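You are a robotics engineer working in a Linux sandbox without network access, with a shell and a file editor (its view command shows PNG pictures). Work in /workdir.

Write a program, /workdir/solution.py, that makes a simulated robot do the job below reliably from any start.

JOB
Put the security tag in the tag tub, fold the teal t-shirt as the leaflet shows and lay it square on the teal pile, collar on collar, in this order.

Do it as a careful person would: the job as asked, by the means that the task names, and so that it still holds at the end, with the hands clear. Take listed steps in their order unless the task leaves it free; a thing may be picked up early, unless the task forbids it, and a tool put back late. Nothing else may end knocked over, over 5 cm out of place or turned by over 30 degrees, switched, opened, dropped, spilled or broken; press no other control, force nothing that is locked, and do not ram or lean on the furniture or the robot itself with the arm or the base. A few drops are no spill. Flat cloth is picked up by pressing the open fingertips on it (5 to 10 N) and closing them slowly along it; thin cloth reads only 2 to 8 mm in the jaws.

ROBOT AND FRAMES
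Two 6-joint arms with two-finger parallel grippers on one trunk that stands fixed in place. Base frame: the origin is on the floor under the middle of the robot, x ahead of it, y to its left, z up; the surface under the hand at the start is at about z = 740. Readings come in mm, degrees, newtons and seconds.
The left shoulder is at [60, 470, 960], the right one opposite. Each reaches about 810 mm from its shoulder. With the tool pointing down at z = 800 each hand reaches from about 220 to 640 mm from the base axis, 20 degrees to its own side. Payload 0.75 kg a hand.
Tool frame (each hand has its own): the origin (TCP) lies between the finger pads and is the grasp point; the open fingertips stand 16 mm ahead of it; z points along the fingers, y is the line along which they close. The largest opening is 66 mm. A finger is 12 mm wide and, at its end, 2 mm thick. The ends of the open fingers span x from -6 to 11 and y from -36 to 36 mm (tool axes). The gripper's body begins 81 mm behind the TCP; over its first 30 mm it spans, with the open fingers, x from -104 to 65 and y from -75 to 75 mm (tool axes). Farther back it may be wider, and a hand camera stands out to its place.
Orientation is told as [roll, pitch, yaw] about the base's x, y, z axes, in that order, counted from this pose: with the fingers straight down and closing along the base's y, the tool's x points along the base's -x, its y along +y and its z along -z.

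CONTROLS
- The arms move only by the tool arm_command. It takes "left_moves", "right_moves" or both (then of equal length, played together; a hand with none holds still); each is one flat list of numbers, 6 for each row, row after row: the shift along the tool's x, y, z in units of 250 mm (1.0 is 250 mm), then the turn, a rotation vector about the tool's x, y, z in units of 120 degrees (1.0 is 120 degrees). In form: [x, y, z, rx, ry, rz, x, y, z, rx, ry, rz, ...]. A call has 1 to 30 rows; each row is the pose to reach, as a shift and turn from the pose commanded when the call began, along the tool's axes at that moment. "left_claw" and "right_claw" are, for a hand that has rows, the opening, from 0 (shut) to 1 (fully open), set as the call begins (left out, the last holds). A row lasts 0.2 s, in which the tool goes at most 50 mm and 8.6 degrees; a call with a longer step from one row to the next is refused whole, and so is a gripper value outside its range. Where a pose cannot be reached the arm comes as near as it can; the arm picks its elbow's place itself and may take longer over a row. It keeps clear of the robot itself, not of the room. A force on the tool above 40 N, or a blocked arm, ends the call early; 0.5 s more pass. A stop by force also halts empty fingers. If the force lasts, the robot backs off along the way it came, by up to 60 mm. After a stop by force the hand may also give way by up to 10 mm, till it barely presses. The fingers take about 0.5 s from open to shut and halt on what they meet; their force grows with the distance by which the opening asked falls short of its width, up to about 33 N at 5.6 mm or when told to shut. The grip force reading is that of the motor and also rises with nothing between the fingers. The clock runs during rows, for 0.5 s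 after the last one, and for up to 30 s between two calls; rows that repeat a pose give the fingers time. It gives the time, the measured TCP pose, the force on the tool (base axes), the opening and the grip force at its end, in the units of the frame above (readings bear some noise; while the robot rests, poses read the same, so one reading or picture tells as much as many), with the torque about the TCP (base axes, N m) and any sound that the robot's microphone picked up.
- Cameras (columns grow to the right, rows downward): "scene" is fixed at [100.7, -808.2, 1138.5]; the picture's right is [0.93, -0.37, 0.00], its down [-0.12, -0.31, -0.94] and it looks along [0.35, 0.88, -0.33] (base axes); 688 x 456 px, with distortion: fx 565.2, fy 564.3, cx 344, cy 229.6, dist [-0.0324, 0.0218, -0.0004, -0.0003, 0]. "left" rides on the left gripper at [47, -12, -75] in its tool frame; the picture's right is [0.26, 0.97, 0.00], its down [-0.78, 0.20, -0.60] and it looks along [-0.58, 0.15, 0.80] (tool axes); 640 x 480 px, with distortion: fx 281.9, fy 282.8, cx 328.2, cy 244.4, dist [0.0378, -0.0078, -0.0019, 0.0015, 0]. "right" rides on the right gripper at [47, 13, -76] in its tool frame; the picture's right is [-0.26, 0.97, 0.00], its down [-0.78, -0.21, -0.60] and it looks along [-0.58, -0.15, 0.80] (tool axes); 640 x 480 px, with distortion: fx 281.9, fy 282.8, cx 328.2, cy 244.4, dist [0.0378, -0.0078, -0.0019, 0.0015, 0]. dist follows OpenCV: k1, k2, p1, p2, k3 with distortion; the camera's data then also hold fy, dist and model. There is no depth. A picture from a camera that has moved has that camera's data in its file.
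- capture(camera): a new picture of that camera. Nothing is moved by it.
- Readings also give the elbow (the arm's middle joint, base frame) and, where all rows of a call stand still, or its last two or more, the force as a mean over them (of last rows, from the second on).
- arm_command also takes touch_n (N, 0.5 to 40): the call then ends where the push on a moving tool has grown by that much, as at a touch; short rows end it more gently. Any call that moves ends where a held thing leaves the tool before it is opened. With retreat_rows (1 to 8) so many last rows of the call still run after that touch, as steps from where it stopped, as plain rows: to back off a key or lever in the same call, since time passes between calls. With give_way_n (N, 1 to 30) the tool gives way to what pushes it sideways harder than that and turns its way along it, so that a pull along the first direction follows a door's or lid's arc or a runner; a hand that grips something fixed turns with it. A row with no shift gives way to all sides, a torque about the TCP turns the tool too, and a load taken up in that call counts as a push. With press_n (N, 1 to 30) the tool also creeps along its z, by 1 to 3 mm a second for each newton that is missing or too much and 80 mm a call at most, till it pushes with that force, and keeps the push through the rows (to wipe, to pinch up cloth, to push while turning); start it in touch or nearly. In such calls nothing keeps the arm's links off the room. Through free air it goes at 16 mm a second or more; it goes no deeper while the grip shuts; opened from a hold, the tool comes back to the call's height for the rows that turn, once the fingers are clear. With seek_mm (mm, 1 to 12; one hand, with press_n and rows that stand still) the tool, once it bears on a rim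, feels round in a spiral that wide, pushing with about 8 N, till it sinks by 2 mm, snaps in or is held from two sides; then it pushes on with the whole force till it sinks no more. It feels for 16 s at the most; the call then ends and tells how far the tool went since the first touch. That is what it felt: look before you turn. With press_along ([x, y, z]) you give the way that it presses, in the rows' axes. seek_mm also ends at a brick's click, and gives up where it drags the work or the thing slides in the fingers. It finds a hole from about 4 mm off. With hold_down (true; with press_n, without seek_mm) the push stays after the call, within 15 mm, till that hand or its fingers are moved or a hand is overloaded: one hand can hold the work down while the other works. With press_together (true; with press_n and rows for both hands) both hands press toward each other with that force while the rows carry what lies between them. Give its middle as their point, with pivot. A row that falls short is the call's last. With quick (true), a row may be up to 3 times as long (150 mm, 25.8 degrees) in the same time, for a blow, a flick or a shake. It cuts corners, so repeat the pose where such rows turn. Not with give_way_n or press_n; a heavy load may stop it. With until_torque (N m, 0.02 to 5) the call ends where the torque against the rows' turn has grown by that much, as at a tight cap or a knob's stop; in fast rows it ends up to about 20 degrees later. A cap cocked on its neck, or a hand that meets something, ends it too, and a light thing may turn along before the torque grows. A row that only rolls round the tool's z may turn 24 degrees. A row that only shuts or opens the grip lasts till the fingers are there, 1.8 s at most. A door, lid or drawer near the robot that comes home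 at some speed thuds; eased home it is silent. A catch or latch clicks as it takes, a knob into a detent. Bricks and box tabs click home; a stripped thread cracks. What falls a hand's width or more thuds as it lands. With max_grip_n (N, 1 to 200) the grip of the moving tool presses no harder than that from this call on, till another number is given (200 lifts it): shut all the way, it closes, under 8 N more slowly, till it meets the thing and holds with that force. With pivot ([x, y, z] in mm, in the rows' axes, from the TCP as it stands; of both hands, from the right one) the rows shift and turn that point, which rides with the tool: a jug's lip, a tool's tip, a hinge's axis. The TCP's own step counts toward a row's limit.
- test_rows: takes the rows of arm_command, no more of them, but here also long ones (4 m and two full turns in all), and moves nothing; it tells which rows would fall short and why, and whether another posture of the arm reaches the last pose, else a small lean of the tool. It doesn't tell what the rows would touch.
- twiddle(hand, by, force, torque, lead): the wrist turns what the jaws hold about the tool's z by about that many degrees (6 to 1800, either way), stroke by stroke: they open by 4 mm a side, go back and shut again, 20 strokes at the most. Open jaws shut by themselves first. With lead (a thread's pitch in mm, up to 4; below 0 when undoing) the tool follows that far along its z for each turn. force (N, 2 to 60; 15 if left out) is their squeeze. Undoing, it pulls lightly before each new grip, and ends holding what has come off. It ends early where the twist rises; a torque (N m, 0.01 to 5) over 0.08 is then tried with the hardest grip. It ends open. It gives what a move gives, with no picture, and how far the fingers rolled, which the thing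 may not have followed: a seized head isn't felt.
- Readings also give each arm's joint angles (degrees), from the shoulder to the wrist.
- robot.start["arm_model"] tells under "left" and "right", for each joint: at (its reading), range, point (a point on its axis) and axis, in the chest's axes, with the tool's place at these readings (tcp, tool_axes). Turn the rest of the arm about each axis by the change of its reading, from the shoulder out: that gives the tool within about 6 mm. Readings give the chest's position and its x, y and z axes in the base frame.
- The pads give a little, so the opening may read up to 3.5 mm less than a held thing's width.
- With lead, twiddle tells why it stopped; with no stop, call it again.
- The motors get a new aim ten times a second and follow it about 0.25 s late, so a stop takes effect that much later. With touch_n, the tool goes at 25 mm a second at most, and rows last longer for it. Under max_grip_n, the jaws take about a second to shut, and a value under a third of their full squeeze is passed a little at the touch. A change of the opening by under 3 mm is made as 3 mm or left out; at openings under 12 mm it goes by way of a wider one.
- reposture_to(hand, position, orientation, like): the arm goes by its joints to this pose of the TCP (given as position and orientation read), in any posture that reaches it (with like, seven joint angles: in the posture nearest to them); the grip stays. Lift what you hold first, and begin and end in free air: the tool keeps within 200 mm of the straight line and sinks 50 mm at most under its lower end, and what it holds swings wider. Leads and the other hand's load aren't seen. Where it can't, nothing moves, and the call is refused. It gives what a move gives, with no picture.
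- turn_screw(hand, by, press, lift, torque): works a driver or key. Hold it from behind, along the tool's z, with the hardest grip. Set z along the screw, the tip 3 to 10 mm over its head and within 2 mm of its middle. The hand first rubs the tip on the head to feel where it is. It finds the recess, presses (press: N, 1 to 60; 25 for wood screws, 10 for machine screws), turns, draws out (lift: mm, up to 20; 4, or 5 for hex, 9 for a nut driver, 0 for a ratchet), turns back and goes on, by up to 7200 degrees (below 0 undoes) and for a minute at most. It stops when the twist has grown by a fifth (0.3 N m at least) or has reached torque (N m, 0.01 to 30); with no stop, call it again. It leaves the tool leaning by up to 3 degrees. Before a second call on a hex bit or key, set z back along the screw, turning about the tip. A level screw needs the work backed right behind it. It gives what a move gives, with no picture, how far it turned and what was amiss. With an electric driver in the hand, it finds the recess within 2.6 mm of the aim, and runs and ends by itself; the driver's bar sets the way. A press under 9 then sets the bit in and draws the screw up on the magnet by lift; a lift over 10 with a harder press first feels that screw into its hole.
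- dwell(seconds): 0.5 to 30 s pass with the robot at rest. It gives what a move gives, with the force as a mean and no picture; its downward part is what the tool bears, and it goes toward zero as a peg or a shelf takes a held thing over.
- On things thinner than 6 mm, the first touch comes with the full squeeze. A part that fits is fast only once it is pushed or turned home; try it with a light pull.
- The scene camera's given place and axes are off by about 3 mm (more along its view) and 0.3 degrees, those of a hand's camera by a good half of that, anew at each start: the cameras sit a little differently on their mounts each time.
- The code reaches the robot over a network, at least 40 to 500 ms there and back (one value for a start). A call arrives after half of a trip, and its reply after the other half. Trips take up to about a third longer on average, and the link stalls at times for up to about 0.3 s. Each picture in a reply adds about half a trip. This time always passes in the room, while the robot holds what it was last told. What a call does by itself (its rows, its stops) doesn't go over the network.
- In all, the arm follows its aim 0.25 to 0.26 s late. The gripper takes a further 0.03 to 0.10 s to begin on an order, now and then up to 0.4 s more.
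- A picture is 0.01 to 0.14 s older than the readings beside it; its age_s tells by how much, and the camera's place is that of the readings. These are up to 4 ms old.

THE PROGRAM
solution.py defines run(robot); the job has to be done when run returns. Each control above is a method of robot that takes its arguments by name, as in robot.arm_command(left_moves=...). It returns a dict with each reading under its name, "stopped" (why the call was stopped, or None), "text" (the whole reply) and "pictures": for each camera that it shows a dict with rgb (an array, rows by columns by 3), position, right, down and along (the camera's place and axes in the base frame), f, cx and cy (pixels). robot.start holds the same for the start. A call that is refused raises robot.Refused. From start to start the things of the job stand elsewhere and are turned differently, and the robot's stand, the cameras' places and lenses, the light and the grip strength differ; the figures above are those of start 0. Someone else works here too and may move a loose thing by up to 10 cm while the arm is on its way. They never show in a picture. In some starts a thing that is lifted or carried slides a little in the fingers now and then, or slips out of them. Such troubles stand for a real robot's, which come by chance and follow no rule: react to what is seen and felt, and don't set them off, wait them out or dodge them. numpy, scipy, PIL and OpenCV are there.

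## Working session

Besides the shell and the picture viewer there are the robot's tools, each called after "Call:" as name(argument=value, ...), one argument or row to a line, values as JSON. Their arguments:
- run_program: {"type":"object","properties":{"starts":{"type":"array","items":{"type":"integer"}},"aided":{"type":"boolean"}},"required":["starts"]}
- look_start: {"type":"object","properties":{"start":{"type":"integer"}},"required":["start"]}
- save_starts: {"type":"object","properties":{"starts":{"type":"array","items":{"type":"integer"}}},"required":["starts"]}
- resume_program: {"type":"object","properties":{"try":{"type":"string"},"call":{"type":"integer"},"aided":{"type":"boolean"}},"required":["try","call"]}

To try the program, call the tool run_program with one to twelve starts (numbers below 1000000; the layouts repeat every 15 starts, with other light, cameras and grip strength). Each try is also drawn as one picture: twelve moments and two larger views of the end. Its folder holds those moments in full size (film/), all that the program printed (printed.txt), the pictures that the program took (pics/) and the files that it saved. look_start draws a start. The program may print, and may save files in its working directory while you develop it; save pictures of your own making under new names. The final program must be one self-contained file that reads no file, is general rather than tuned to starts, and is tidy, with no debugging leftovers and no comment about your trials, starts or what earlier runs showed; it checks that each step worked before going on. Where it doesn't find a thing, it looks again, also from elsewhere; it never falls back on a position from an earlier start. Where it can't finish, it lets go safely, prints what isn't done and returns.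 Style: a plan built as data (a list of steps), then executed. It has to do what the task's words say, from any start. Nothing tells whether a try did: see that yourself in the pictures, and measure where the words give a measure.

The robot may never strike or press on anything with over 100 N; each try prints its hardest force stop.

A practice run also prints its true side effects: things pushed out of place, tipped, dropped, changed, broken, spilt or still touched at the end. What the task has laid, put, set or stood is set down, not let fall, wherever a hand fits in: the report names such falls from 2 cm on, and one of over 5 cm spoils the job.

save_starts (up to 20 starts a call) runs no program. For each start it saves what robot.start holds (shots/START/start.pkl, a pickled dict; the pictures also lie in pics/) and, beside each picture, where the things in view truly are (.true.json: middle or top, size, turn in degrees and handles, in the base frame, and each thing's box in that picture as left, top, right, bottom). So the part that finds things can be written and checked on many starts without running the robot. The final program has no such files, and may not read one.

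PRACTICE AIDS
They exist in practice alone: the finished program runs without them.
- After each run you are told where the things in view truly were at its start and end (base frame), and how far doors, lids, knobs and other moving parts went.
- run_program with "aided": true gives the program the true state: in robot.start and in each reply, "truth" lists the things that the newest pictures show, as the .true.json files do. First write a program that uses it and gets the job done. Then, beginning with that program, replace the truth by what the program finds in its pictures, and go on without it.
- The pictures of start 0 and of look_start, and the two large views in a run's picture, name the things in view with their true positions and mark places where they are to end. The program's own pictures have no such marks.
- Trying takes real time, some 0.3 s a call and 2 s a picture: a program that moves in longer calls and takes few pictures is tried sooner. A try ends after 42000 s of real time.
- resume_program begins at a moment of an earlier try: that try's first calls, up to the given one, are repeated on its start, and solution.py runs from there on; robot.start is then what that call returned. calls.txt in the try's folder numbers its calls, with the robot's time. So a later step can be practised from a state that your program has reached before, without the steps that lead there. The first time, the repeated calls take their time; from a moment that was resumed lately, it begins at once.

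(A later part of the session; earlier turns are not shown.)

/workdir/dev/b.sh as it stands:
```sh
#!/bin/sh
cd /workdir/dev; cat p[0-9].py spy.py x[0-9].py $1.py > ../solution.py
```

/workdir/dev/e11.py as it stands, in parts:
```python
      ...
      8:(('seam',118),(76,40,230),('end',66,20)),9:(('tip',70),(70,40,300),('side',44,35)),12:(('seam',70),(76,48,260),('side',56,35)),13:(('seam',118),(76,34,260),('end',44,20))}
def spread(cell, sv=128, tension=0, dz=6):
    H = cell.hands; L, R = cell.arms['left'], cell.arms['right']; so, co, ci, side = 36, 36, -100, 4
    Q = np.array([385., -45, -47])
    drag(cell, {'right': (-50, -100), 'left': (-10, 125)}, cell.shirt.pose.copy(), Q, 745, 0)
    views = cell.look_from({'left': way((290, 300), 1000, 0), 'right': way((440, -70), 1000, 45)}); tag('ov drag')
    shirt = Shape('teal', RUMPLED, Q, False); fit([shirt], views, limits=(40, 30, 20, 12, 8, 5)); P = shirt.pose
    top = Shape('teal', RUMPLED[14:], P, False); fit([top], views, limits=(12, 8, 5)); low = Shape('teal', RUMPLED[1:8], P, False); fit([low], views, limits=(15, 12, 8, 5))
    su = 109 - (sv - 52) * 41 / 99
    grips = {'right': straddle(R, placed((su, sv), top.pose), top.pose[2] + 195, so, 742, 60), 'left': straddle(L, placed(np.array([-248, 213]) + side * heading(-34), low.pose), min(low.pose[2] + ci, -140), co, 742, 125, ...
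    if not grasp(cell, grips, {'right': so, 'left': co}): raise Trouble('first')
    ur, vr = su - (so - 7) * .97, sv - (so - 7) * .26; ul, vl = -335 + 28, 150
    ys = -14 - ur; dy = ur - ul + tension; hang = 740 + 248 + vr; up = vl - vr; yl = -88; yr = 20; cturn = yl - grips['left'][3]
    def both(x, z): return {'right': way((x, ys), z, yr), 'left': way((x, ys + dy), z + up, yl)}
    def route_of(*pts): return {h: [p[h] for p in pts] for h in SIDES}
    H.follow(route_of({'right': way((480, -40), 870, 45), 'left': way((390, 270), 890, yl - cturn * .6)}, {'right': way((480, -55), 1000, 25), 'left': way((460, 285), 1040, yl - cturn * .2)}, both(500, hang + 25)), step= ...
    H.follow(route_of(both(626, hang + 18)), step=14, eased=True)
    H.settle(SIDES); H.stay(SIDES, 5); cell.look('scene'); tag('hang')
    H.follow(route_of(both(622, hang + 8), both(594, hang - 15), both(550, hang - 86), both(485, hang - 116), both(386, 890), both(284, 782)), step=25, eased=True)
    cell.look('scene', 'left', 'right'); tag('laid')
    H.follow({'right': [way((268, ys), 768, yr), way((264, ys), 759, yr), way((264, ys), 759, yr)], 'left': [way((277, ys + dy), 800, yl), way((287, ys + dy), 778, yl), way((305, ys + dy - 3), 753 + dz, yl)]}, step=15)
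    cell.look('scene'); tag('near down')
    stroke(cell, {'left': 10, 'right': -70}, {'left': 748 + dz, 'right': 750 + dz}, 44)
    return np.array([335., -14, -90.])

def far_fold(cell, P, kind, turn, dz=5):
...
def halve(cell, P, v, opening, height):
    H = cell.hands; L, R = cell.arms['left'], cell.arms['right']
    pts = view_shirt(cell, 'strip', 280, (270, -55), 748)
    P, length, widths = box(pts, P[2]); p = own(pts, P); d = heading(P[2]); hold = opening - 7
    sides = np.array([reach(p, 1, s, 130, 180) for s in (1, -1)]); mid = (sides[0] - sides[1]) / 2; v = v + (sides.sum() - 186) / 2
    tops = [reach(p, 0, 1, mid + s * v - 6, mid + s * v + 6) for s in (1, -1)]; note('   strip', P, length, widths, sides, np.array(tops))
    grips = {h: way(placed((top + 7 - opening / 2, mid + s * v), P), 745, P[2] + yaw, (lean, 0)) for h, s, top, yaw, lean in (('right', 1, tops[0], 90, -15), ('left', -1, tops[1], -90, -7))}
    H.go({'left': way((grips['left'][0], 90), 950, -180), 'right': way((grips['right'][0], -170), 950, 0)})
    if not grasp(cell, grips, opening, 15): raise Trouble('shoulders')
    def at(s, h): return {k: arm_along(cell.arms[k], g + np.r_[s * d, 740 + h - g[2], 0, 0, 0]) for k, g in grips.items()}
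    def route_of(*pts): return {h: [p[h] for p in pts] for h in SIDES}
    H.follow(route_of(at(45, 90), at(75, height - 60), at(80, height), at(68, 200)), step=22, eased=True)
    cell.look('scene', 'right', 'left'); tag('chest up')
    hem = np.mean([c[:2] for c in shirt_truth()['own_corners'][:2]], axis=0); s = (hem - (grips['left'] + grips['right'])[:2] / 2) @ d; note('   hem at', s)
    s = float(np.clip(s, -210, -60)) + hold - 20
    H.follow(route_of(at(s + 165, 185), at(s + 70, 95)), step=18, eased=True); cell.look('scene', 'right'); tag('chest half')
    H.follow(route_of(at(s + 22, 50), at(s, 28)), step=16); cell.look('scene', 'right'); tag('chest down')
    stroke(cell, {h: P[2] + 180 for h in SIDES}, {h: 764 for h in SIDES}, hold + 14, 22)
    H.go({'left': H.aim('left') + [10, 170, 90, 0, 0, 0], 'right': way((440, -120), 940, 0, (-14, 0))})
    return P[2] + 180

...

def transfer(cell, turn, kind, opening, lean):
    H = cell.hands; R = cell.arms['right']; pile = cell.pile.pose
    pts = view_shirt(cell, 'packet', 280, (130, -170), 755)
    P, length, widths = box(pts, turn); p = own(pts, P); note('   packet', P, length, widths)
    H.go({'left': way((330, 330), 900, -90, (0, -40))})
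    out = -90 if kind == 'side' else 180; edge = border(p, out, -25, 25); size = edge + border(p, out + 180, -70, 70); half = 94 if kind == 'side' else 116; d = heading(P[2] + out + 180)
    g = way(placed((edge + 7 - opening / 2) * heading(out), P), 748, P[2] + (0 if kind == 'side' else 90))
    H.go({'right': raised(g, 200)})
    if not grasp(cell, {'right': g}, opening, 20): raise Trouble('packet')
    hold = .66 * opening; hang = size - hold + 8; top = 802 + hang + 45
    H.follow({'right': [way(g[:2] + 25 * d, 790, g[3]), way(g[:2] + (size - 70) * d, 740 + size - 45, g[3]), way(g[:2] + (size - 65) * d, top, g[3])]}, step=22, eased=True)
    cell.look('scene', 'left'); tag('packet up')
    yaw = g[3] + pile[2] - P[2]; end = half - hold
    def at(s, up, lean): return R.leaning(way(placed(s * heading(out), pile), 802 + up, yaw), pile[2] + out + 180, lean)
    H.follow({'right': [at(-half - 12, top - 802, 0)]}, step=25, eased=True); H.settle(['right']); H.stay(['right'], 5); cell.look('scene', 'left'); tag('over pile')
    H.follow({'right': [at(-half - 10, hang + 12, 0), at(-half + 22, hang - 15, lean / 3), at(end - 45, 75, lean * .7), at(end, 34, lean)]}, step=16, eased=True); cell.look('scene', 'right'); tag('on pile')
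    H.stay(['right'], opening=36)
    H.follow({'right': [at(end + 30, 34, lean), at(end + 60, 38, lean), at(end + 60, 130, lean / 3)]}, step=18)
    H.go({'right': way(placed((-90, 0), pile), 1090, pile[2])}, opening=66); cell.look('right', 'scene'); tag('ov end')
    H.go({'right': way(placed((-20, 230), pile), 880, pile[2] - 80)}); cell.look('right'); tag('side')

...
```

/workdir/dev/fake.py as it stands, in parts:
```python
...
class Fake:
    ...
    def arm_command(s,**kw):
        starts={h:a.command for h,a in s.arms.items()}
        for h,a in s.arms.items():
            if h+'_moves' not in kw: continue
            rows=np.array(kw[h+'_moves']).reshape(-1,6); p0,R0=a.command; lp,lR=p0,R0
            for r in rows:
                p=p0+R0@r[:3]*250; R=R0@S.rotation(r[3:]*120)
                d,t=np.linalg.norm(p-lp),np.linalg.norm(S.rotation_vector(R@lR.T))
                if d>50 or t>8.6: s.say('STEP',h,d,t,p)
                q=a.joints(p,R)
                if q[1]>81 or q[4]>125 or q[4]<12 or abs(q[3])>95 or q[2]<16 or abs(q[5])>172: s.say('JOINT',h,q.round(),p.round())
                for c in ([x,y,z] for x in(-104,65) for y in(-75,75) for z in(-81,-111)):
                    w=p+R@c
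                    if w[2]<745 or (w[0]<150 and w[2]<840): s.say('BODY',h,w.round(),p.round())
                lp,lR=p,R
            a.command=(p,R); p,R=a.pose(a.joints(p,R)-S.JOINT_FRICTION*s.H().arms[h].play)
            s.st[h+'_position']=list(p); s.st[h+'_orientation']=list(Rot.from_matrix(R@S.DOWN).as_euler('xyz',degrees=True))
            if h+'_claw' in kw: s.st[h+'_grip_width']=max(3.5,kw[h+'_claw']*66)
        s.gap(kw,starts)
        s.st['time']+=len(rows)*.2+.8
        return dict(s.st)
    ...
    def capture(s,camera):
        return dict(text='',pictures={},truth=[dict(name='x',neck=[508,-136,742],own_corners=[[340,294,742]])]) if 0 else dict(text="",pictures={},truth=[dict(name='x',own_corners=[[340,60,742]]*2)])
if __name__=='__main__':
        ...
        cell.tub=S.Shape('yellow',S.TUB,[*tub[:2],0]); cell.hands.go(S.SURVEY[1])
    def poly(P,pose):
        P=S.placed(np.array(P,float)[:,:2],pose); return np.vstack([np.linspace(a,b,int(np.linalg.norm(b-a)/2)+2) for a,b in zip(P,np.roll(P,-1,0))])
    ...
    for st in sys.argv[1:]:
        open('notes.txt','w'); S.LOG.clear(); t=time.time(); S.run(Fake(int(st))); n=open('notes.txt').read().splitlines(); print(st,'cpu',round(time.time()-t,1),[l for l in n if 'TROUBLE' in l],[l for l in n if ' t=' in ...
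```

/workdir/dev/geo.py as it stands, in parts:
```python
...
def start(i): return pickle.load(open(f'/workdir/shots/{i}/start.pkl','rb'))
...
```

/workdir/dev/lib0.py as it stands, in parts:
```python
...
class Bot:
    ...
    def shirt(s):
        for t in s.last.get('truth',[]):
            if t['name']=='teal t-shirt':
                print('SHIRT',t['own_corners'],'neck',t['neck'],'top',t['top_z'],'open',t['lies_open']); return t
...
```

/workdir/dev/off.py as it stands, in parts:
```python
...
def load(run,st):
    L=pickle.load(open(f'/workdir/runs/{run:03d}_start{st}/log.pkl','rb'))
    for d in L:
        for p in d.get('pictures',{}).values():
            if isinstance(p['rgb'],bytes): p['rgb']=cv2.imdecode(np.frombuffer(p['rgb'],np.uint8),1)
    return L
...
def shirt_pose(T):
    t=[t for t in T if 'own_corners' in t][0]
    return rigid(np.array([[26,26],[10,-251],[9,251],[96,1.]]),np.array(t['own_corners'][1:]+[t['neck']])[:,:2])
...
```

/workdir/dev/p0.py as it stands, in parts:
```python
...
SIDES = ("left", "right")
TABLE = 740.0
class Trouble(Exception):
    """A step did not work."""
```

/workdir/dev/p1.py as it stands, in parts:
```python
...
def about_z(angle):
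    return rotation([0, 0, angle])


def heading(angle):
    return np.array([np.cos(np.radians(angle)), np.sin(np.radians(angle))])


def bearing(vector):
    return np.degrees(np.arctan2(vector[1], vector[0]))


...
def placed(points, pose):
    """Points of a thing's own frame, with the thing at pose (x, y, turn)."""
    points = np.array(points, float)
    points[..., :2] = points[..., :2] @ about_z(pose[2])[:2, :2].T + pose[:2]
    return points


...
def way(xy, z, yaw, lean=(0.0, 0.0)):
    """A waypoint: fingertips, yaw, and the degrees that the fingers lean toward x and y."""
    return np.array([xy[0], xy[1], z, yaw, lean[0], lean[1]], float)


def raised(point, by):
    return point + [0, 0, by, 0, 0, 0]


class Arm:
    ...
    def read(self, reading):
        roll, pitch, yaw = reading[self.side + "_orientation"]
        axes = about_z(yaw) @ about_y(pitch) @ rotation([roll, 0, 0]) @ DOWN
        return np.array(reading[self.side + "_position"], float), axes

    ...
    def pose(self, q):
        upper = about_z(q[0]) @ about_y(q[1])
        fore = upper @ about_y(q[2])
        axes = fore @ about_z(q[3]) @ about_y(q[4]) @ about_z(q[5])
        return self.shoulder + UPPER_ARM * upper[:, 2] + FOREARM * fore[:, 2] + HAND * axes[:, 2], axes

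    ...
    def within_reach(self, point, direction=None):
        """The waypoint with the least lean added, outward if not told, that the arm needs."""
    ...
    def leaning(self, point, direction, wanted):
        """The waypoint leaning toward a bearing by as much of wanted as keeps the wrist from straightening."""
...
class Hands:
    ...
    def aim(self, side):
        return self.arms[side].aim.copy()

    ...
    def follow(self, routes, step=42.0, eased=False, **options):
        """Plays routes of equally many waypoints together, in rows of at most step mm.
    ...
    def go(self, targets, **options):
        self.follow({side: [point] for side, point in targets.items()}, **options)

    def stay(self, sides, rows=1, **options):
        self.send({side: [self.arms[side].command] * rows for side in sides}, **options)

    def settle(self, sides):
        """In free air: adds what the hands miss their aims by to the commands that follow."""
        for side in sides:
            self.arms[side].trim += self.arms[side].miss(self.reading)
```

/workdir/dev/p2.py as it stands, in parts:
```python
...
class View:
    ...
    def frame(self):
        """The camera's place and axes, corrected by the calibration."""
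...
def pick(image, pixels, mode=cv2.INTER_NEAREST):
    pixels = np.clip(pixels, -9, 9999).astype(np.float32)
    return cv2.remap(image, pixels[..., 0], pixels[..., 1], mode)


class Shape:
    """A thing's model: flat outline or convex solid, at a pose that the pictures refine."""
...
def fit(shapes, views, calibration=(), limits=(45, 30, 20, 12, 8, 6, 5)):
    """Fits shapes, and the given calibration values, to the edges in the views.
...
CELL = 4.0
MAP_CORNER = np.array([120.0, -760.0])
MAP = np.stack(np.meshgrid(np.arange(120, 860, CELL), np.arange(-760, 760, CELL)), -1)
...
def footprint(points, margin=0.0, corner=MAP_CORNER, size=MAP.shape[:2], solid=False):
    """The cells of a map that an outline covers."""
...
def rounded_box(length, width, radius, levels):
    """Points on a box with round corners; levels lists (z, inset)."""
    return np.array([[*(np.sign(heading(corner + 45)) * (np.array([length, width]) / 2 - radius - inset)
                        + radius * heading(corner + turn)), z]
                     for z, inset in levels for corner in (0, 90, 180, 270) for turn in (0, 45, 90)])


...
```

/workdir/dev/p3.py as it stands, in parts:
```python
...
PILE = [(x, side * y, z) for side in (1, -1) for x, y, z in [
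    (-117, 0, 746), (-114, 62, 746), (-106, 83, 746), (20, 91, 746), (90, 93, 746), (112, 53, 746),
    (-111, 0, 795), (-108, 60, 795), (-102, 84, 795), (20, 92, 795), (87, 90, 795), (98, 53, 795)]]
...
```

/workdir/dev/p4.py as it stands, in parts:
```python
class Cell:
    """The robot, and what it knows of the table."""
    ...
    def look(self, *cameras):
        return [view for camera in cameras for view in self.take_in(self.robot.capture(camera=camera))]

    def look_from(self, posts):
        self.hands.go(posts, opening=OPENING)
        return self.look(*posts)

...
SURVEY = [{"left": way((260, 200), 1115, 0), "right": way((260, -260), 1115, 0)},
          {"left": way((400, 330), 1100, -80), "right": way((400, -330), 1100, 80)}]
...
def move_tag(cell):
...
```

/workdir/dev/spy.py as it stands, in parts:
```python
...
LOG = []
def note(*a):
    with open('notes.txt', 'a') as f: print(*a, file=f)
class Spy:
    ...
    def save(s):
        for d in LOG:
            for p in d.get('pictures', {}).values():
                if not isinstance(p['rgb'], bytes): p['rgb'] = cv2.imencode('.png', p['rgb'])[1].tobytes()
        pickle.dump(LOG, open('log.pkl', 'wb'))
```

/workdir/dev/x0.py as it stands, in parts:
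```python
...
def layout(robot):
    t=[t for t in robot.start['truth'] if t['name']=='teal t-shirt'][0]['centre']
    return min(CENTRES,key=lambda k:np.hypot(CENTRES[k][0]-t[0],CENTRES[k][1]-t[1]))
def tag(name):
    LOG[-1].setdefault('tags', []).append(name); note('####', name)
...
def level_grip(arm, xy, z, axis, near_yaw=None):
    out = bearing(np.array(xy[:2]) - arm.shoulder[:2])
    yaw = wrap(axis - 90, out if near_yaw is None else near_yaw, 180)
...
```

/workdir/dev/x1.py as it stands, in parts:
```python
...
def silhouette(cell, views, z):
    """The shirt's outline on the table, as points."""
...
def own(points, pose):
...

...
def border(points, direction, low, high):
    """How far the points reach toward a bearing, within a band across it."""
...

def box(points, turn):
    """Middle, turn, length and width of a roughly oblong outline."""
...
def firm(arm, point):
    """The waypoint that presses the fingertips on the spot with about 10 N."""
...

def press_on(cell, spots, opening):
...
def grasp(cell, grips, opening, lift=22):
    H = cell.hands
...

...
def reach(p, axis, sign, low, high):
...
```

```bash
cd /workdir/dev; cat > x2.py <<'E'

def piles():
    for d in LOG[::-1]:
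        t = [(*t['centre'], t['yaw'] + 90, t['tilt']) for t in d.get('truth', []) if 'folded' in t['name']]
        if t: return np.array(sorted(t, key=lambda t: t[2]))

def arc(start, goal, share):
    """A pose on the arc that leads from one pose to another."""
    turn = goal[2] - start[2]
    chord = about_z((share - 1) * turn / 2)[:2, :2] @ (goal - start)[:2]
    return np.r_[start[:2] + chord * share * np.sinc(share * turn / 360) / np.sinc(turn / 360), start[2] + share * turn]

def pushing_point(start, goal):
    """Where on its side the pile is to be pushed to go along an arc, in its own frame."""
    chord = (goal - start)[:2]
    along = heading(bearing(chord) - (start[2] + goal[2]) / 2)
    side = -97 * np.sign(along[1])
    return np.array([(7000 * np.radians(goal[2] - start[2]) / np.linalg.norm(chord) + side * along[0]) / along[1], side])

def meeting_place(cell, views):
    points = np.dstack([MAP, np.full(MAP.shape[:2], TABLE)])
    free = sum(view.sample("table", points) for view in views) + footprint(cell.pile.points(), 30, solid=True) + footprint(cell.shirt.points(), 20, solid=True) > 0
    free = cv2.morphologyEx(free.astype(np.uint8), cv2.MORPH_CLOSE, np.ones((5, 5))) * (footprint(cell.tub.points(), solid=True) == 0)
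    room = cv2.distanceTransform(free.astype(np.uint8), cv2.DIST_L2, 5) * CELL
    rim = np.vstack([np.linspace((x, -94), (x, 94), 9) for x in (-115, 115)])
    def worth(goal):
        swept = np.array([placed(rim, arc(cell.pile.pose, goal, share)) for share in np.linspace(0.1, 1, 19)])
        gap = pick(room, (swept - MAP_CORNER) / CELL).min()
        return min(gap, 35) - 0.2 * abs(goal[0] - 440) - 0.3 * abs(goal[2] - 20) - max(0, abs(pushing_point(cell.pile.pose, goal)[0]) - 50), gap
    goal = max((np.array([x, -90.0, turn]) for x in range(420, 510, 10) for turn in range(0, 41, 5)), key=worth)
    note('   meet', goal, worth(goal), pushing_point(cell.pile.pose, goal))
    return goal

def push(cell, side, start, goal, lean):
    H = cell.hands; spot = np.clip(pushing_point(start, goal), (-60, -97), (60, 97)); back = np.sign(spot[1])
    def at(pose, gap, z):
        toward = pose[2] - 90 * back
        return cell.arms[side].within_reach(way(placed(spot + [0, back * gap], pose), z, toward, lean * heading(toward)), toward)
    H.go({side: at(start, 30, 900)}, opening=66); H.go({side: at(start, 30, 775)}); H.settle([side])
    H.follow({side: [at(start, 18, 752)] + [at(arc(start, goal, share), 0, 752) for share in np.linspace(0, 1, 9)]}, step=16)
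    cell.look('scene'); tag('pushed'); note(piles(), goal)
    H.follow({side: [at(goal, 25, 756), at(goal, 40, 900)]})

def draw_aside(cell, start, goal):
    H = cell.hands; L = cell.arms['left']
    at = lambda pose: level_grip(L, placed((45, 0), pose), 750, pose[2] + 90, pose[2] - 90)
    H.go({'left': raised(at(start), 120)})
    press_on(cell, {'left': at(start)}, 66)
    H.follow({'left': [firm(L, at(arc(start, goal, share))) for share in np.linspace(0, 1, 7)[1:]]}, step=16)
    H.go({'left': raised(at(goal), 90)}, step=25)

def look_at_pile(cell, views, pose):
    cell.pile = Shape('teal', PILE, pose)
    fit([cell.pile], views, limits=(40, 30, 20, 12, 8, 5)); note('   pile', cell.pile.pose, cell.pile.support, piles())

def packet_box(cell, views, turn):
    pts = silhouette(cell, views, 752); P, length, widths = box(pts, turn); p = own(pts, P)
    tips = np.mean([reach(p, 0, 1, *band) for band in ((-70, -35), (35, 70))]); back = border(p, 180, -60, 60)
    P[:2] = placed(((tips - back) / 2, 0), P); note('   packet', P, tips + back, widths)
    return P, tips + back, widths

def bring_together(cell, turn):
    H = cell.hands
    views = cell.look_from({'left': way((280, 130), 1090, 0), 'right': way((280, -200), 1090, 0)}) + cell.look('scene'); tag('ov packet')
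    P, length, widths = packet_box(cell, views[:2], turn)
    views += cell.look_from({'left': way((400, 250), 1000, -40), 'right': way((400, -330), 1100, 80)})
    look_at_pile(cell, views, cell.pile.pose); home = cell.pile.pose.copy()
    cell.shirt = Shape('teal', rounded_box(length, 190, 20, [(745, 0)]), P)
    meet = meeting_place(cell, views + cell.views)
    goal = np.r_[placed((45, 260), meet), 35]; goal[0] = 405
    draw_aside(cell, P, goal)
    H.go({'left': way((330, 250), 1000, 0)})
    push(cell, 'right', home, meet, 15)
    views = cell.look_from({'left': way((300, 130), 1090, 0), 'right': way((330, -130), 1090, 20)}) + cell.look('scene'); tag('ov met')
    look_at_pile(cell, views, meet)
    return home, packet_box(cell, views[:2], goal[2])

def carry(cell, P, length, widths, inset=22, opening=50, tilt=15, stop=-82):
    H = cell.hands; pile = cell.pile.pose; half = widths[0] / 2 - inset; hang = length - .66 * opening + 8
    def at(pose, s, z, ahead):
        return {side: cell.arms[side].within_reach(way(placed((s, sign * half), pose), z, pose[2] - 90, ahead * heading(pose[2]) + inward * heading(pose[2] - 90 * sign)))
                for side, sign, inward in (('left', 1, 20), ('right', -1, 12))}
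    def route_of(*pts): return {h: [p[h] for p in pts] for h in SIDES}
    edge = -length / 2; top = 802 + hang + 35
    grips = at(P, edge - 7 + opening / 2, 745 + opening / 2 * np.sin(np.radians(tilt)), tilt)
    H.go({h: raised(g, 150) for h, g in grips.items()})
    if not grasp(cell, grips, opening, 20): raise Trouble('packet')
    H.follow(route_of(at(P, edge + 50, 810, tilt), at(P, edge + length - 85, 740 + length - 50, tilt), at(P, edge + length - 80, top, tilt)), step=22, eased=True)
    cell.look('scene', 'left'); tag('packet up')
    H.follow(route_of(at(pile, 122, top, tilt)), step=20, eased=True); H.settle(SIDES); H.stay(SIDES, 4); cell.look('scene', 'right'); tag('over pile')
    H.follow(route_of(at(pile, 122, 802 + hang + 12, tilt), at(pile, 92, 802 + hang - 15, tilt), at(pile, stop + 50, 802 + 80, tilt + 8), at(pile, stop, 802 + 24, tilt + 15)), step=16, eased=True)
    cell.look('scene', 'right'); tag('on pile')
    H.stay(SIDES, opening=40)
    H.follow(route_of(at(pile, stop - 30, 826, tilt + 15), at(pile, stop - 55, 830, tilt + 15), at(pile, stop - 55, 920, tilt)), step=18)
    cell.look_from({'left': way((330, 110), 1090, -20), 'right': way(placed((-110, 0), pile), 1090, pile[2])}); cell.look('scene'); tag('ov laid')

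def put_back(cell, home):
    H = cell.hands; meet = cell.pile.pose.copy(); half = arc(meet, home, 160 / np.linalg.norm((home - meet)[:2]))
    H.go({'right': way((400, -400), 1050, 0)})
    push(cell, 'left', meet, half, 35)
    H.go({'left': way((350, 250), 1000, -40)})
    push(cell, 'right', half, home, 30)
    H.go({'right': way(placed((-90, 0), home), 1090, home[2])}, opening=66); cell.look('right', 'scene'); tag('ov end'); note(piles(), home)
    H.go({'right': way(placed((-20, 230), home), 880, home[2] - 80)}); cell.look('right'); tag('side')
E
python - <<'E'
s=open('/workdir/dev/e11.py').read()
a=s.index('def spread'); b=s.index('def transfer')
body=s[a:b].replace("s = float(np.clip(s, -210, -60)) + hold - 20","s = float(np.clip(s, -210, -60)) + hold - 50")
open('/workdir/dev/x3.py','w').write('\n'+body)
E
cat > e13.py <<'E'
VARS={0:(('tip',70),(76,44,300),(22,50,15)),1:(('tip',50),(76,44,300),(22,50,15)),2:(('tip',50),(70,44,300),(22,40,15)),3:(('tip',30),(76,44,300),(22,60,15)),
      4:(('tip',70),(70,44,300),(30,50,15)),5:(('tip',70),(76,48,300),(30,50,5)),6:(('tip',30),(76,44,300),(22,50,25)),7:(('tip',50),(70,44,300),(15,50,15)),
      8:(('tip',90),(76,44,300),(22,40,25)),9:(('tip',90),(70,44,300),(30,60,15)),10:(('tip',50),(76,48,300),(15,40,15)),13:(('tip',70),(76,44,300),(22,50,15))}
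def run(robot):
    robot = Spy(robot); cell = Cell(robot); H = robot.hands = cell.hands
    try:
        k = layout(robot); sleeve, shoulders, grip = VARS[k]; note('VAR', k, VARS[k])
        survey(cell); note('   pile', cell.pile.pose)
        try: move_tag(cell)
        except (Trouble, AttributeError) as e: note('TROUBLE', e); H.go({h: raised(H.aim(h), 100) for h in SIDES}, opening=66)
        P = spread(cell)
        P = far_fold(cell, P, *sleeve)
        turn = halve(cell, P, *shoulders)
        home, packet = bring_together(cell, turn)
        carry(cell, *packet, *grip)
        put_back(cell, home)
    except Trouble as e: note('TROUBLE', e)
    except robot.Refused as e: note('REFUSED', e)
    finally: robot.save()
E
python - <<'E'
s=open('/workdir/dev/fake.py').read()
a=s.index("    PILES="); b=s.index("    def poly")
s=s[:a]+'''    D=pickle.load(open('/workdir/dev/things.pkl','rb'))
    def survey(cell):
        T=cell.robot.start['truth']; d=D[cell.robot.r.n]; pose=lambda n,a:[*d[n][0][:2],d[n][2]+a]
        cell.shirt=S.Shape('teal',S.RUMPLED,off.shirt_pose(T),False); cell.pile=S.Shape('teal',S.PILE,pose('pile',90))
        cell.tub=S.Shape('yellow',S.TUB,pose('tub',0)); cell.hands.go(S.SURVEY[1])
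        class V:
            def sample(s,n,p): return 1-S.footprint(S.placed(S.rounded_box(420,193,2,[(0,0)]),pose('leaf',0)),solid=True)
        cell.views=[V()]
    S.packet_box=lambda c,v,t:(np.array([340.,-45,86]) if t>60 else np.array([405.,170,35]),225,np.array([185,185]))
'''+s[b:]
s=s.replace("[l for l in n if 'TROUBLE' in l]","[l for l in n if 'TROUBLE' in l or 'meet' in l]")
s=s.replace("own_corners=[[340,60,742]]*2","own_corners=[[340,25,742]]*2")
open('/workdir/dev/fake.py','w').write(s)
E
./b.sh e13; python fake.py 0 1 2 3 4 5 6 7 8 9 10 13 2>&1 | cut -c1-170
```

```text
0 cpu 3.4 ['   meet [480. -90.  30.] (np.float64(23.36280059814453), np.float32(34.3628)) [  3.6 -97. ]', 'TROUBLE the right hand cannot reach [ 673. -420.  900.]']  83 t
  call 94 BODY left [143. 201. 837.] [277. 179. 776.]
  call 95 BODY left [143. 201. 835.] [277. 179. 774.]
  call 96 BODY left [144. 199. 815.] [278. 177. 754.]
  call 99 BODY left [144. 199. 815.] [278. 177. 754.]
  call 100 BODY left [145. 199. 826.] [279. 177. 767.]
  call 108 JOINT right [ 38.  27. 110.  13.  11.  96.] [ 411. -189.  843.]
  call 111 JOINT right [ 38.  27. 111.  13.  10.  95.] [ 408. -190.  839.]
  call 112 JOINT right [ 39.  25. 115.  12.   8.  97.] [ 392. -196.  841.]
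1 cpu 4.9 ['   meet [470. -90.  20.] (np.float64(14.787599563598633), np.float32(20.7876)) [  4.5 -97. ]', 'TROUBLE the left hand cannot reach [ 489. -129.  752.]'] 119 t
  call 68 GAP 10 ['knob', 'knob'] [357.  68. 928.]
  call 94 BODY left [139. 198. 836.] [273. 176. 775.]
  call 95 BODY left [139. 198. 834.] [273. 176. 773.]
  call 96 BODY left [140. 196. 814.] [274. 174. 753.]
  call 99 BODY left [140. 196. 814.] [274. 174. 753.]
  call 100 BODY left [141. 196. 825.] [275. 174. 765.]
  call 108 JOINT right [ 36.  29. 107.  16.  12.  91.] [ 428. -190.  841.]
  call 111 JOINT right [ 36.  29. 107.  16.  12.  91.] [ 428. -190.  841.]
  call 112 JOINT right [ 37.  27. 111.  17.  10.  91.] [ 412. -196.  841.]
2 cpu 4.6 ['   meet [490. -90.  20.] (np.float64(14.0), np.float32(24.0)) [ -4.7 -97. ]', 'TROUBLE the left hand cannot reach [ 506. -110.  752.]'] 119 t=189.6 w=
  call 94 BODY left [147. 204. 838.] [281. 182. 777.]
  call 95 BODY left [147. 204. 837.] [281. 182. 775.]
  call 96 BODY left [148. 202. 816.] [282. 180. 755.]
  call 99 BODY left [148. 202. 816.] [282. 180. 755.]
  call 100 BODY left [149. 202. 827.] [283. 180. 768.]
  call 108 JOINT right [ 41.  24. 114.   5.  10. 106.] [ 383. -189.  845.]
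  call 111 JOINT right [ 41.  25. 116.   4.   7. 108.] [ 377. -191.  834.]
  call 112 JOINT right [ 42.  22. 119.   0.   6. 112.] [ 366. -195.  841.]
3 cpu 4.6 ['   meet [440. -90.  20.] (np.float64(35.0), np.float32(39.1504)) [-13.5 -97. ]', 'TROUBLE the left hand cannot reach [ 452. -151.  752.]'] 119 t=186.8 w=
  call 68 GAP 10 ['knob', 'knob'] [357.  68. 928.]
  call 93 GAP 13 ['blob', 'knob'] [ 284.   77. 1017.]
  call 94 BODY left [148. 194. 837.] [282. 173. 776.]
  call 95 BODY left [147. 194. 835.] [282. 173. 774.]
  call 96 BODY left [148. 192. 814.] [283. 171. 754.]
  call 99 BODY left [148. 192. 814.] [283. 171. 754.]
  call 100 BODY left [149. 193. 826.] [284. 170. 766.]
  call 108 GAP 14 ['blob', 'knob'] [ 308. -195.  933.]
  call 111 GAP 14 ['blob', 'knob'] [ 308. -195.  933.]
  call 112 GAP 14 ['blob', 'knob'] [ 286. -204. 1059.]
  call 119 JOINT left [-55.  46.  91.  -1.   9.   2.] [368.  31. 791.]
4 cpu 4.3 ['   meet [440. -90.  35.] (np.float64(21.075199127197266), np.float32(25.5752)) [  3. -97.]', 'TROUBLE the left hand cannot reach [ 484. -140.  752.]'] 119 t=1
  call 94 JOINT left [-56.  31. 120.  26.  11. -26.] [283. 174. 772.]
  call 95 JOINT left [-56.  31. 120.  27.  11. -26.] [283. 174. 770.]
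  call 96 JOINT left [-56.  36. 119.  40.   8. -40.] [284. 172. 750.]
  call 99 JOINT left [-56.  36. 119.  40.   8. -40.] [284. 172. 750.]
  call 100 JOINT left [-56.  33. 119.  35.   9. -34.] [285. 172. 762.]
  call 101 JOINT left [-55.  30. 119.  25.  12. -24.] [288. 173. 781.]
  call 108 GAP 14 ['blob', 'knob'] [ 301. -148.  939.]
  call 111 GAP 14 ['blob', 'knob'] [ 301. -148.  939.]
  call 112 GAP 13 ['blob', 'knob'] [ 281. -155. 1064.]
5 cpu 4.5 ['   meet [440. -90.  20.] (np.float64(35.0), np.float32(47.1504)) [-24.9 -97. ]', 'TROUBLE the left hand cannot reach [ 448. -148.  752.]'] 119 t=187.4 w=
  call 94 BODY left [149. 190. 814.] [276. 178. 797.]
  call 95 BODY left [149. 189. 795.] [276. 177. 778.]
  call 96 BODY left [135. 186. 801.] [278. 173. 759.]
  call 99 BODY left [135. 186. 801.] [278. 173. 759.]
  call 100 BODY left [136. 187. 812.] [278. 173. 771.]
  call 101 BODY left [137. 191. 829.] [280. 178. 788.]
  call 108 JOINT right [ 40.  22. 110.  -2.  11. 111.] [ 413. -177.  883.]
  call 111 JOINT right [  44.   25.  123. -152.   10.  -96.] [ 375. -193.  832.]
  call 112 JOINT right [  45.   22.  126. -151.   11.  -95.] [ 360. -197.  839.]
6 cpu 4.5 ['   meet [440. -90.  20.] (np.float64(35.0), np.float32(36.0)) [ 18.5 -97. ]', 'TROUBLE the left hand cannot reach [ 476. -127.  752.]'] 119 t=187.8 w=
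  call 68 GAP 10 ['knob', 'knob'] [357.  68. 928.]
  call 94 BODY left [139. 207. 837.] [273. 185. 776.]
  call 95 BODY left [139. 207. 835.] [273. 185. 774.]
  call 96 BODY left [140. 205. 815.] [274. 183. 755.]
  call 99 BODY left [140. 205. 815.] [274. 183. 755.]
  call 100 BODY left [141. 205. 826.] [275. 182. 767.]
  call 108 JOINT right [ 36.  28. 110.  18.  11.  89.] [ 420. -197.  840.]
  call 111 JOINT right [ 36.  28. 110.  18.  11.  89.] [ 420. -197.  840.]
  call 112 JOINT right [ 36.  26. 113.  19.   9.  89.] [ 405. -202.  841.]
7 cpu 4.4 ['   meet [480. -90.  20.] (np.float64(27.0), np.float32(54.362793)) [ 49.8 -97. ]', 'TROUBLE the left hand cannot reach [511. -82. 752.]'] 119 t=188.8 w=
  call 94 BODY left [145. 187. 812.] [272. 175. 795.]
  call 95 BODY left [145. 186. 793.] [272. 174. 776.]
  call 96 BODY left [147. 181. 773.] [274. 169. 757.]
  call 99 BODY left [147. 181. 773.] [274. 169. 757.]
  call 100 BODY left [147. 183. 788.] [274. 171. 772.]
  call 101 BODY left [149. 187. 802.] [276. 175. 786.]
  call 108 JOINT right [ 40.  22. 112.  -5.   9. 115.] [ 408. -179.  877.]
  call 111 JOINT right [  44.   25.  123. -152.   10.  -96.] [ 375. -193.  832.]
  call 112 JOINT right [  45.   22.  126. -151.   11.  -95.] [ 360. -197.  839.]
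8 cpu 4.6 ['   meet [440. -90.  20.] (np.float64(35.0), np.float32(43.1504)) [ 34.7 -97. ]', 'TROUBLE the left hand cannot reach [ 477. -119.  752.]'] 119 t=188.8 w=
  call 68 GAP 10 ['knob', 'knob'] [357.  68. 928.]
  call 93 GAP 13 ['blob', 'knob'] [ 288.   80. 1018.]
  call 108 JOINT right [ 42.  24. 114.   2.  10. 110.] [ 380. -181.  845.]
  call 108 GAP 12 ['blob', 'knob'] [ 285. -156.  926.]
  call 111 JOINT right [ 42.  25. 116.  -2.   8. 114.] [ 374. -184.  834.]
  call 111 GAP 13 ['blob', 'knob'] [ 285. -156.  926.]
  call 112 JOINT right [ 43.  23. 118.  -6.   7. 119.] [ 363. -187.  841.]
  call 112 GAP 11 ['blob', 'knob'] [ 262. -163. 1056.]
9 cpu 5.3 ['   meet [440. -90.  20.] (np.float64(28.0), np.float32(28.0)) [-23.4 -97. ]'] 132 t=212.4 w=
  call 86 LONG 
  call 94 BODY left [147. 200. 826.] [269. 182. 793.]
  call 95 BODY left [147. 200. 807.] [269. 182. 773.]
  call 96 BODY left [148. 198. 787.] [270. 180. 753.]
  call 99 BODY left [148. 198. 787.] [270. 180. 753.]
  call 100 BODY left [149. 198. 798.] [271. 179. 766.]
  call 108 JOINT right [ 38.  25. 113.  12.  11.  97.] [ 395. -195.  846.]
  call 111 JOINT right [ 39.  25. 115.  12.   8.  97.] [ 390. -198.  836.]
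  call 112 JOINT right [ 40.  23. 118.  11.   7.  99.] [ 379. -201.  841.]
10 cpu 4.5 ['   meet [450. -90.  20.] (np.float64(22.0), np.float32(24.0)) [ 15.7 -97. ]', 'TROUBLE the left hand cannot reach [ 480. -127.  752.]'] 119 t=189.2 w=
  call 94 BODY left [143. 201. 837.] [277. 179. 776.]
  call 95 BODY left [143. 201. 835.] [277. 179. 774.]
  call 96 BODY left [144. 199. 815.] [278. 177. 754.]
  call 99 BODY left [144. 199. 815.] [278. 177. 754.]
  call 100 BODY left [145. 199. 826.] [279. 177. 767.]
  call 108 JOINT right [ 40.  24. 113.   6.  12. 105.] [ 386. -188.  849.]
  call 111 JOINT right [ 41.  25. 116.   4.   7. 108.] [ 377. -191.  834.]
  call 112 JOINT right [ 42.  22. 119.   0.   6. 112.] [ 366. -195.  841.]
13 cpu 4.5 ['   meet [440. -90.  20.] (np.float64(35.0), np.float32(72.0)) [  4.2 -97. ]', 'TROUBLE the left hand cannot reach [ 468. -130.  752.]'] 119 t=187.6 w=
```

```bash
cd /workdir/dev; python - <<'E'
s=open('x2.py').read()
a=s.index('def push(cell'); b=s.index('def draw_aside')
s=s[:a]+'''def pusher(arm, pose, spot, lean, gap=0, up=0):
    back = np.sign(spot[1]); toward = pose[2] - 90 * back
    point = way(placed(spot + [0, back * gap], pose), 750 + up, toward, lean * heading(toward))
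    point = arm.within_reach(point, toward if arm.side == 'left' else pose[2])
    return raised(point, 36 * abs(np.sin(np.radians(point[4:] @ heading(pose[2])))))

def push(cell, side, start, goal, lean):
    H = cell.hands; arm = cell.arms[side]; spot = pushing_point(start, goal) - [12, 0]
    H.go({side: pusher(arm, start, spot, lean, 30, 150)}, opening=66); H.go({side: pusher(arm, start, spot, lean, 30, 25)}); H.settle([side])
    H.follow({side: [pusher(arm, start, spot, lean, 18)] + [pusher(arm, arc(start, goal, share), spot, lean) for share in np.linspace(0, 1, 9)]}, step=16)
    cell.look('scene'); tag('pushed'); note(piles(), goal, spot)
    H.follow({side: [pusher(arm, goal, spot, lean, 25, 4), pusher(arm, goal, spot, lean, 40, 150)]})

'''+s[b:]
s=s.replace("goal = np.r_[placed((45, 260), meet), 35]; goal[0] = 405","goal = np.array([432, 168, 27.])")
s=s.replace("(('left', 1, 20), ('right', -1, 12))","(('left', 1, 22), ('right', -1, 12))")
s=s.replace("802 + 80, tilt + 8)","802 + 80, 15)").replace("tilt + 15","15").replace("920, tilt)","920, 10)")
s=s.replace("half = arc(meet, home, 160 / np.linalg.norm((home - meet)[:2]))","""spot = pushing_point(meet, home) - [12, 0]
    half = [p for p in (arc(meet, home, share) for share in np.linspace(0, 1, 41)) if np.linalg.norm(placed(spot, p) - cell.arms['left'].shoulder[:2]) < 700][-1]""")
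s=s.replace("push(cell, 'right', half, home, 30)","push(cell, 'right', half, home, 24)")
open('x2.py','w').write(s)
E
./b.sh e13; python fake.py 0 1 2 3 4 5 6 7 8 9 10 13 2>&1 | cut -c1-170 | sed 's/np.float..//g'
```

```text
  call 94 BODY left [142. 203. 834.] [277. 180. 776.]
  call 95 BODY left [142. 204. 832.] [277. 180. 774.]
  call 96 BODY left [143. 201. 812.] [278. 177. 754.]
  call 99 BODY left [143. 201. 812.] [278. 177. 754.]
  call 100 BODY left [144. 201. 822.] [279. 177. 767.]
  call 120 JOINT left [-51.  52.  82. -25.  12.  32.] [405.  15. 774.]
0 cpu 4.9 ['   meet [480. -90.  30.] ((23.36280059814453), (34.3628)) [  3.6 -97. ]'] 132 t=211.8 w=
  call 94 BODY left [142. 203. 834.] [277. 180. 776.]
  call 95 BODY left [142. 204. 832.] [277. 180. 774.]
  call 96 BODY left [143. 201. 812.] [278. 177. 754.]
  call 99 BODY left [143. 201. 812.] [278. 177. 754.]
  call 100 BODY left [144. 201. 822.] [279. 177. 767.]
1 cpu 5.1 ['   meet [470. -90.  20.] ((14.787599563598633), (20.7876)) [  4.5 -97. ]'] 132 t=210.8 w=
  call 68 GAP 10 ['knob', 'knob'] [357.  68. 928.]
  call 94 BODY left [150. 196. 805.] [273. 177. 775.]
  call 95 BODY left [150. 196. 804.] [273. 177. 773.]
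  call 96 BODY left [139. 198. 810.] [274. 173. 753.]
  call 99 BODY left [139. 198. 810.] [274. 173. 753.]
  call 100 BODY left [140. 198. 821.] [275. 173. 766.]
  call 101 BODY left [141. 201. 839.] [277. 177. 783.]
2 cpu 5.3 ['   meet [490. -90.  20.] ((14.0), (24.0)) [ -4.7 -97. ]'] 132 t=213.8 w=
  call 94 BODY left [146. 206. 835.] [281. 182. 777.]
  call 95 BODY left [146. 206. 833.] [281. 183. 775.]
  call 96 BODY left [147. 204. 813.] [282. 180. 755.]
  call 99 BODY left [147. 204. 813.] [282. 180. 755.]
  call 100 BODY left [147. 204. 824.] [283. 180. 768.]
3 cpu 5.0 ['   meet [440. -90.  20.] ((35.0), (39.1504)) [-13.5 -97. ]'] 132 t=209.4 w=
  call 68 GAP 10 ['knob', 'knob'] [357.  68. 928.]
  call 94 BODY left [146. 197. 833.] [281. 173. 776.]
  call 95 BODY left [146. 197. 832.] [281. 173. 774.]
  call 96 BODY left [147. 194. 811.] [283. 170. 754.]
  call 99 BODY left [147. 194. 811.] [283. 170. 754.]
  call 100 BODY left [148. 195. 822.] [284. 170. 766.]
  call 119 JOINT left [-57.  46.  91.   5.   9.  -6.] [358.  24. 791.]
  call 120 JOINT left [-56.  49.  88.   6.   7.  -7.] [365.  14. 774.]
4 cpu 5.3 ['   meet [440. -90.  35.] ((21.075199127197266), (25.5752)) [  3. -97.]'] 132 t=212.2 w=
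  call 94 JOINT left [-56.  28. 121.  26.  12. -25.] [283. 174. 790.]
  call 95 JOINT left [-56.  31. 121.  37.   8. -37.] [283. 174. 770.]
  call 96 JOINT left [-56.  35. 121.  63.   6. -62.] [284. 172. 750.]
  call 99 JOINT left [-56.  35. 121.  63.   6. -62.] [284. 172. 750.]
  call 100 JOINT left [-56.  33. 121.  52.   7. -51.] [286. 172. 762.]
  call 101 JOINT left [-55.  29. 121.  34.   9. -32.] [288. 174. 781.]
5 cpu 5.1 ['   meet [440. -90.  20.] ((35.0), (47.1504)) [-24.9 -97. ]'] 132 t=211.0 w=
  call 94 BODY left [149. 191. 811.] [275. 178. 797.]
  call 95 BODY left [149. 191. 792.] [276. 177. 778.]
  call 96 BODY left [135. 187. 797.] [278. 172. 759.]
  call 99 BODY left [135. 187. 797.] [278. 172. 759.]
  call 100 BODY left [135. 189. 809.] [278. 173. 771.]
  call 101 BODY left [136. 193. 826.] [279. 178. 788.]
6 cpu 5.0 ['   meet [440. -90.  20.] ((35.0), (36.0)) [ 18.5 -97. ]'] 132 t=210.2 w=
  call 68 GAP 10 ['knob', 'knob'] [357.  68. 928.]
  call 94 BODY left [150. 205. 807.] [273. 185. 776.]
  call 95 BODY left [150. 205. 805.] [273. 186. 774.]
  call 96 BODY left [139. 207. 812.] [274. 183. 755.]
  call 99 BODY left [139. 207. 812.] [274. 183. 755.]
  call 100 BODY left [139. 207. 823.] [275. 182. 767.]
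7 cpu 5.4 ['   meet [480. -90.  20.] ((27.0), (54.362793)) [ 49.8 -97. ]'] 132 t=213.0 w=
  call 94 BODY left [145. 189. 809.] [271. 175. 795.]
  call 95 BODY left [145. 188. 790.] [272. 174. 776.]
  call 96 BODY left [147. 182. 770.] [274. 169. 757.]
  call 99 BODY left [147. 182. 770.] [274. 169. 757.]
  call 100 BODY left [147. 185. 785.] [274. 171. 772.]
  call 101 BODY left [149. 189. 799.] [275. 176. 786.]
8 cpu 5.5 ['   meet [440. -90.  20.] ((35.0), (43.1504)) [ 34.7 -97. ]'] 132 t=211.2 w=
  call 68 GAP 10 ['knob', 'knob'] [357.  68. 928.]
9 cpu 5.0 ['   meet [440. -90.  20.] ((28.0), (28.0)) [-23.4 -97. ]'] 132 t=210.8 w=
  call 86 LONG 
  call 94 BODY left [146. 202. 823.] [269. 182. 793.]
  call 95 BODY left [146. 202. 804.] [269. 183. 773.]
  call 96 BODY left [147. 199. 784.] [270. 179. 754.]
  call 99 BODY left [147. 199. 784.] [270. 179. 754.]
  call 100 BODY left [148. 199. 795.] [271. 179. 766.]
  call 101 BODY left [137. 207. 839.] [273. 183. 783.]
10 cpu 5.0 ['   meet [450. -90.  20.] ((22.0), (24.0)) [ 15.7 -97. ]'] 132 t=214.2 w=
  call 94 BODY left [142. 203. 834.] [277. 180. 776.]
  call 95 BODY left [142. 204. 832.] [277. 180. 774.]
  call 96 BODY left [143. 201. 812.] [278. 177. 754.]
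  call 99 BODY left [143. 201. 812.] [278. 177. 754.]
  call 100 BODY left [144. 201. 822.] [279. 177. 767.]
13 cpu 5.5 ['   meet [440. -90.  20.] ((35.0), (72.0)) [  4.2 -97. ]'] 132 t=210.6 w=
```

```bash
cd /workdir/dev; python - <<'E'
s=open('x2.py').read()
s=s.replace("point = way(placed(spot + [0, back * gap], pose), 750 + up, toward, lean * heading(toward))","point = arm.leaning(way(placed(spot + [0, back * gap], pose), 750 + up, toward), toward, lean) if arm.side == 'left' else way(placed(spot + [0, back * gap], pose), 750 + up, toward, lean * heading(toward))")
s=s.replace("for side, sign, inward in (('left', 1, 22), ('right', -1, 12))}","for side, sign, inward in (('left', 1, 13 if pose is P else 26), ('right', -1, 21 if pose is P else 9))}")
open('x2.py','w').write(s)
s=open('fake.py').read()
s=s.replace("[405.,170,35]","[432.,168,27]").replace("for c in ([x,y,z] for x in(-104,65) for y in(-75,75) for z in(-81,-111)):","for c in [[x,y,z] for x in(-35,35) for y in(-75,75) for z in(-81,-111)]+[[x,y,z] for x in(-110,65) for y in(-26,26) for z in(-75,-150)]:").replace("w[0]<150 and","w[0]<185 and")
open('fake.py','w').write(s)
E
./b.sh e13; python fake.py 0 1 2 3 4 5 6 7 8 9 10 13 2>&1 | cut -c1-130 | sed 's/np.float..//g'
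```

```text
  call 51 BODY left [162. -56. 834.] [264. -94. 753.]
  call 52 BODY left [162. -56. 829.] [264. -94. 748.]
  call 55 BODY left [162. -56. 829.] [264. -94. 748.]
  call 56 BODY left [163. -59. 838.] [265. -95. 755.]
0 cpu 5.2 ['   meet [480. -90.  30.] ((23.36280059814453), (34.3628)) [  3.6 -97. ]'] 132 t=212.0 w=
  call 51 BODY left [162. -56. 834.] [264. -94. 753.]
  call 52 BODY left [162. -56. 829.] [264. -94. 748.]
  call 55 BODY left [162. -56. 829.] [264. -94. 748.]
  call 56 BODY left [163. -59. 838.] [265. -95. 755.]
1 cpu 5.1 ['   meet [470. -90.  20.] ((14.787599563598633), (20.7876)) [  4.5 -97. ]'] 132 t=211.0 w=
  call 51 BODY left [167. -56. 833.] [270. -95. 753.]
  call 52 BODY left [167. -56. 825.] [270. -96. 746.]
  call 55 BODY left [167. -56. 825.] [270. -96. 746.]
  call 56 BODY left [168. -59. 832.] [270. -97. 751.]
  call 68 GAP 10 ['knob', 'knob'] [357.  68. 928.]
2 cpu 5.5 ['   meet [490. -90.  20.] ((14.0), (24.0)) [ -4.7 -97. ]'] 132 t=213.8 w=
  call 51 BODY left [162. -56. 834.] [264. -94. 753.]
  call 52 BODY left [162. -56. 829.] [264. -94. 748.]
  call 55 BODY left [162. -56. 829.] [264. -94. 748.]
  call 56 BODY left [163. -59. 838.] [265. -95. 755.]
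3 cpu 5.4 ['   meet [440. -90.  20.] ((35.0), (39.1504)) [-13.5 -97. ]'] 132 t=209.2 w=
  call 51 BODY left [167. -56. 833.] [270. -95. 753.]
  call 52 BODY left [167. -56. 825.] [270. -96. 746.]
  call 55 BODY left [167. -56. 825.] [270. -96. 746.]
  call 56 BODY left [168. -59. 832.] [270. -97. 751.]
  call 68 GAP 10 ['knob', 'knob'] [357.  68. 928.]
  call 93 GAP 13 ['blob', 'knob'] [ 306.   79. 1007.]
  call 94 GAP 15 ['blob', 'knob'] [306.  81. 878.]
  call 101 GAP 14 ['blob', 'knob'] [ 422.  138. 1158.]
4 cpu 5.4 ['   meet [440. -90.  35.] ((21.075199127197266), (25.5752)) [  3. -97.]'] 132 t=212.0 w=
  call 51 BODY left [163. -55. 839.] [264. -91. 756.]
  call 52 BODY left [162. -54. 825.] [264. -91. 743.]
  call 55 BODY left [162. -54. 825.] [264. -91. 743.]
  call 93 GAP 14 ['blob', 'knob'] [ 326.   90. 1011.]
5 cpu 5.4 ['   meet [440. -90.  20.] ((35.0), (47.1504)) [-24.9 -97. ]'] 132 t=210.8 w=
  call 51 BODY left [162. -56. 834.] [264. -94. 753.]
  call 52 BODY left [162. -56. 829.] [264. -94. 748.]
  call 55 BODY left [162. -56. 829.] [264. -94. 748.]
  call 56 BODY left [163. -59. 838.] [265. -95. 755.]
  call 94 BODY left [180. 188. 840.] [305. 191. 780.]
  call 95 BODY left [180. 188. 834.] [305. 191. 774.]
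  call 96 BODY left [181. 186. 817.] [306. 189. 758.]
  call 99 BODY left [181. 186. 817.] [306. 189. 758.]
  call 100 BODY left [181. 187. 832.] [306. 189. 773.]
6 cpu 5.3 ['   meet [440. -90.  20.] ((35.0), (36.0)) [ 18.5 -97. ]'] 132 t=210.0 w=
  call 51 BODY left [167. -56. 833.] [270. -95. 753.]
  call 52 BODY left [167. -56. 825.] [270. -96. 746.]
  call 55 BODY left [167. -56. 825.] [270. -96. 746.]
  call 56 BODY left [168. -59. 832.] [270. -97. 751.]
  call 68 GAP 10 ['knob', 'knob'] [357.  68. 928.]
7 cpu 5.5 ['   meet [480. -90.  20.] ((27.0), (54.362793)) [ 49.8 -97. ]'] 132 t=212.8 w=
  call 51 BODY left [162. -56. 834.] [264. -94. 753.]
  call 52 BODY left [162. -56. 829.] [264. -94. 748.]
  call 55 BODY left [162. -56. 829.] [264. -94. 748.]
  call 56 BODY left [163. -59. 838.] [265. -95. 755.]
  call 94 BODY left [175. 186. 837.] [300. 189. 778.]
  call 95 BODY left [175. 186. 832.] [300. 189. 772.]
  call 96 BODY left [177. 184. 815.] [302. 186. 756.]
  call 99 BODY left [177. 184. 815.] [302. 186. 756.]
  call 100 BODY left [177. 185. 830.] [302. 187. 771.]
8 cpu 5.9 ['   meet [440. -90.  20.] ((35.0), (43.1504)) [ 34.7 -97. ]'] 132 t=211.4 w=
  call 51 BODY left [167. -56. 833.] [270. -95. 753.]
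  call 52 BODY left [167. -56. 825.] [270. -96. 746.]
  call 55 BODY left [167. -56. 825.] [270. -96. 746.]
  call 56 BODY left [168. -59. 832.] [270. -97. 751.]
  call 68 GAP 10 ['knob', 'knob'] [357.  68. 928.]
  call 93 GAP 12 ['blob', 'knob'] [ 313.   83. 1008.]
  call 94 GAP 15 ['blob', 'knob'] [313.  85. 879.]
  call 101 GAP 14 ['blob', 'knob'] [ 422.  138. 1151.]
9 cpu 5.2 ['   meet [440. -90.  20.] ((28.0), (28.0)) [-23.4 -97. ]'] 132 t=211.0 w=
  call 51 BODY left [163. -55. 839.] [264. -91. 756.]
  call 52 BODY left [162. -54. 825.] [264. -91. 743.]
  call 55 BODY left [162. -54. 825.] [264. -91. 743.]
  call 86 LONG 
10 cpu 5.3 ['   meet [450. -90.  20.] ((22.0), (24.0)) [ 15.7 -97. ]'] 132 t=214.0 w=
  call 51 BODY left [162. -56. 834.] [264. -94. 753.]
  call 52 BODY left [162. -56. 829.] [264. -94. 748.]
  call 55 BODY left [162. -56. 829.] [264. -94. 748.]
  call 56 BODY left [163. -59. 838.] [265. -95. 755.]
13 cpu 5.8 ['   meet [440. -90.  20.] ((35.0), (72.0)) [  4.2 -97. ]'] 132 t=210.6 w=
```

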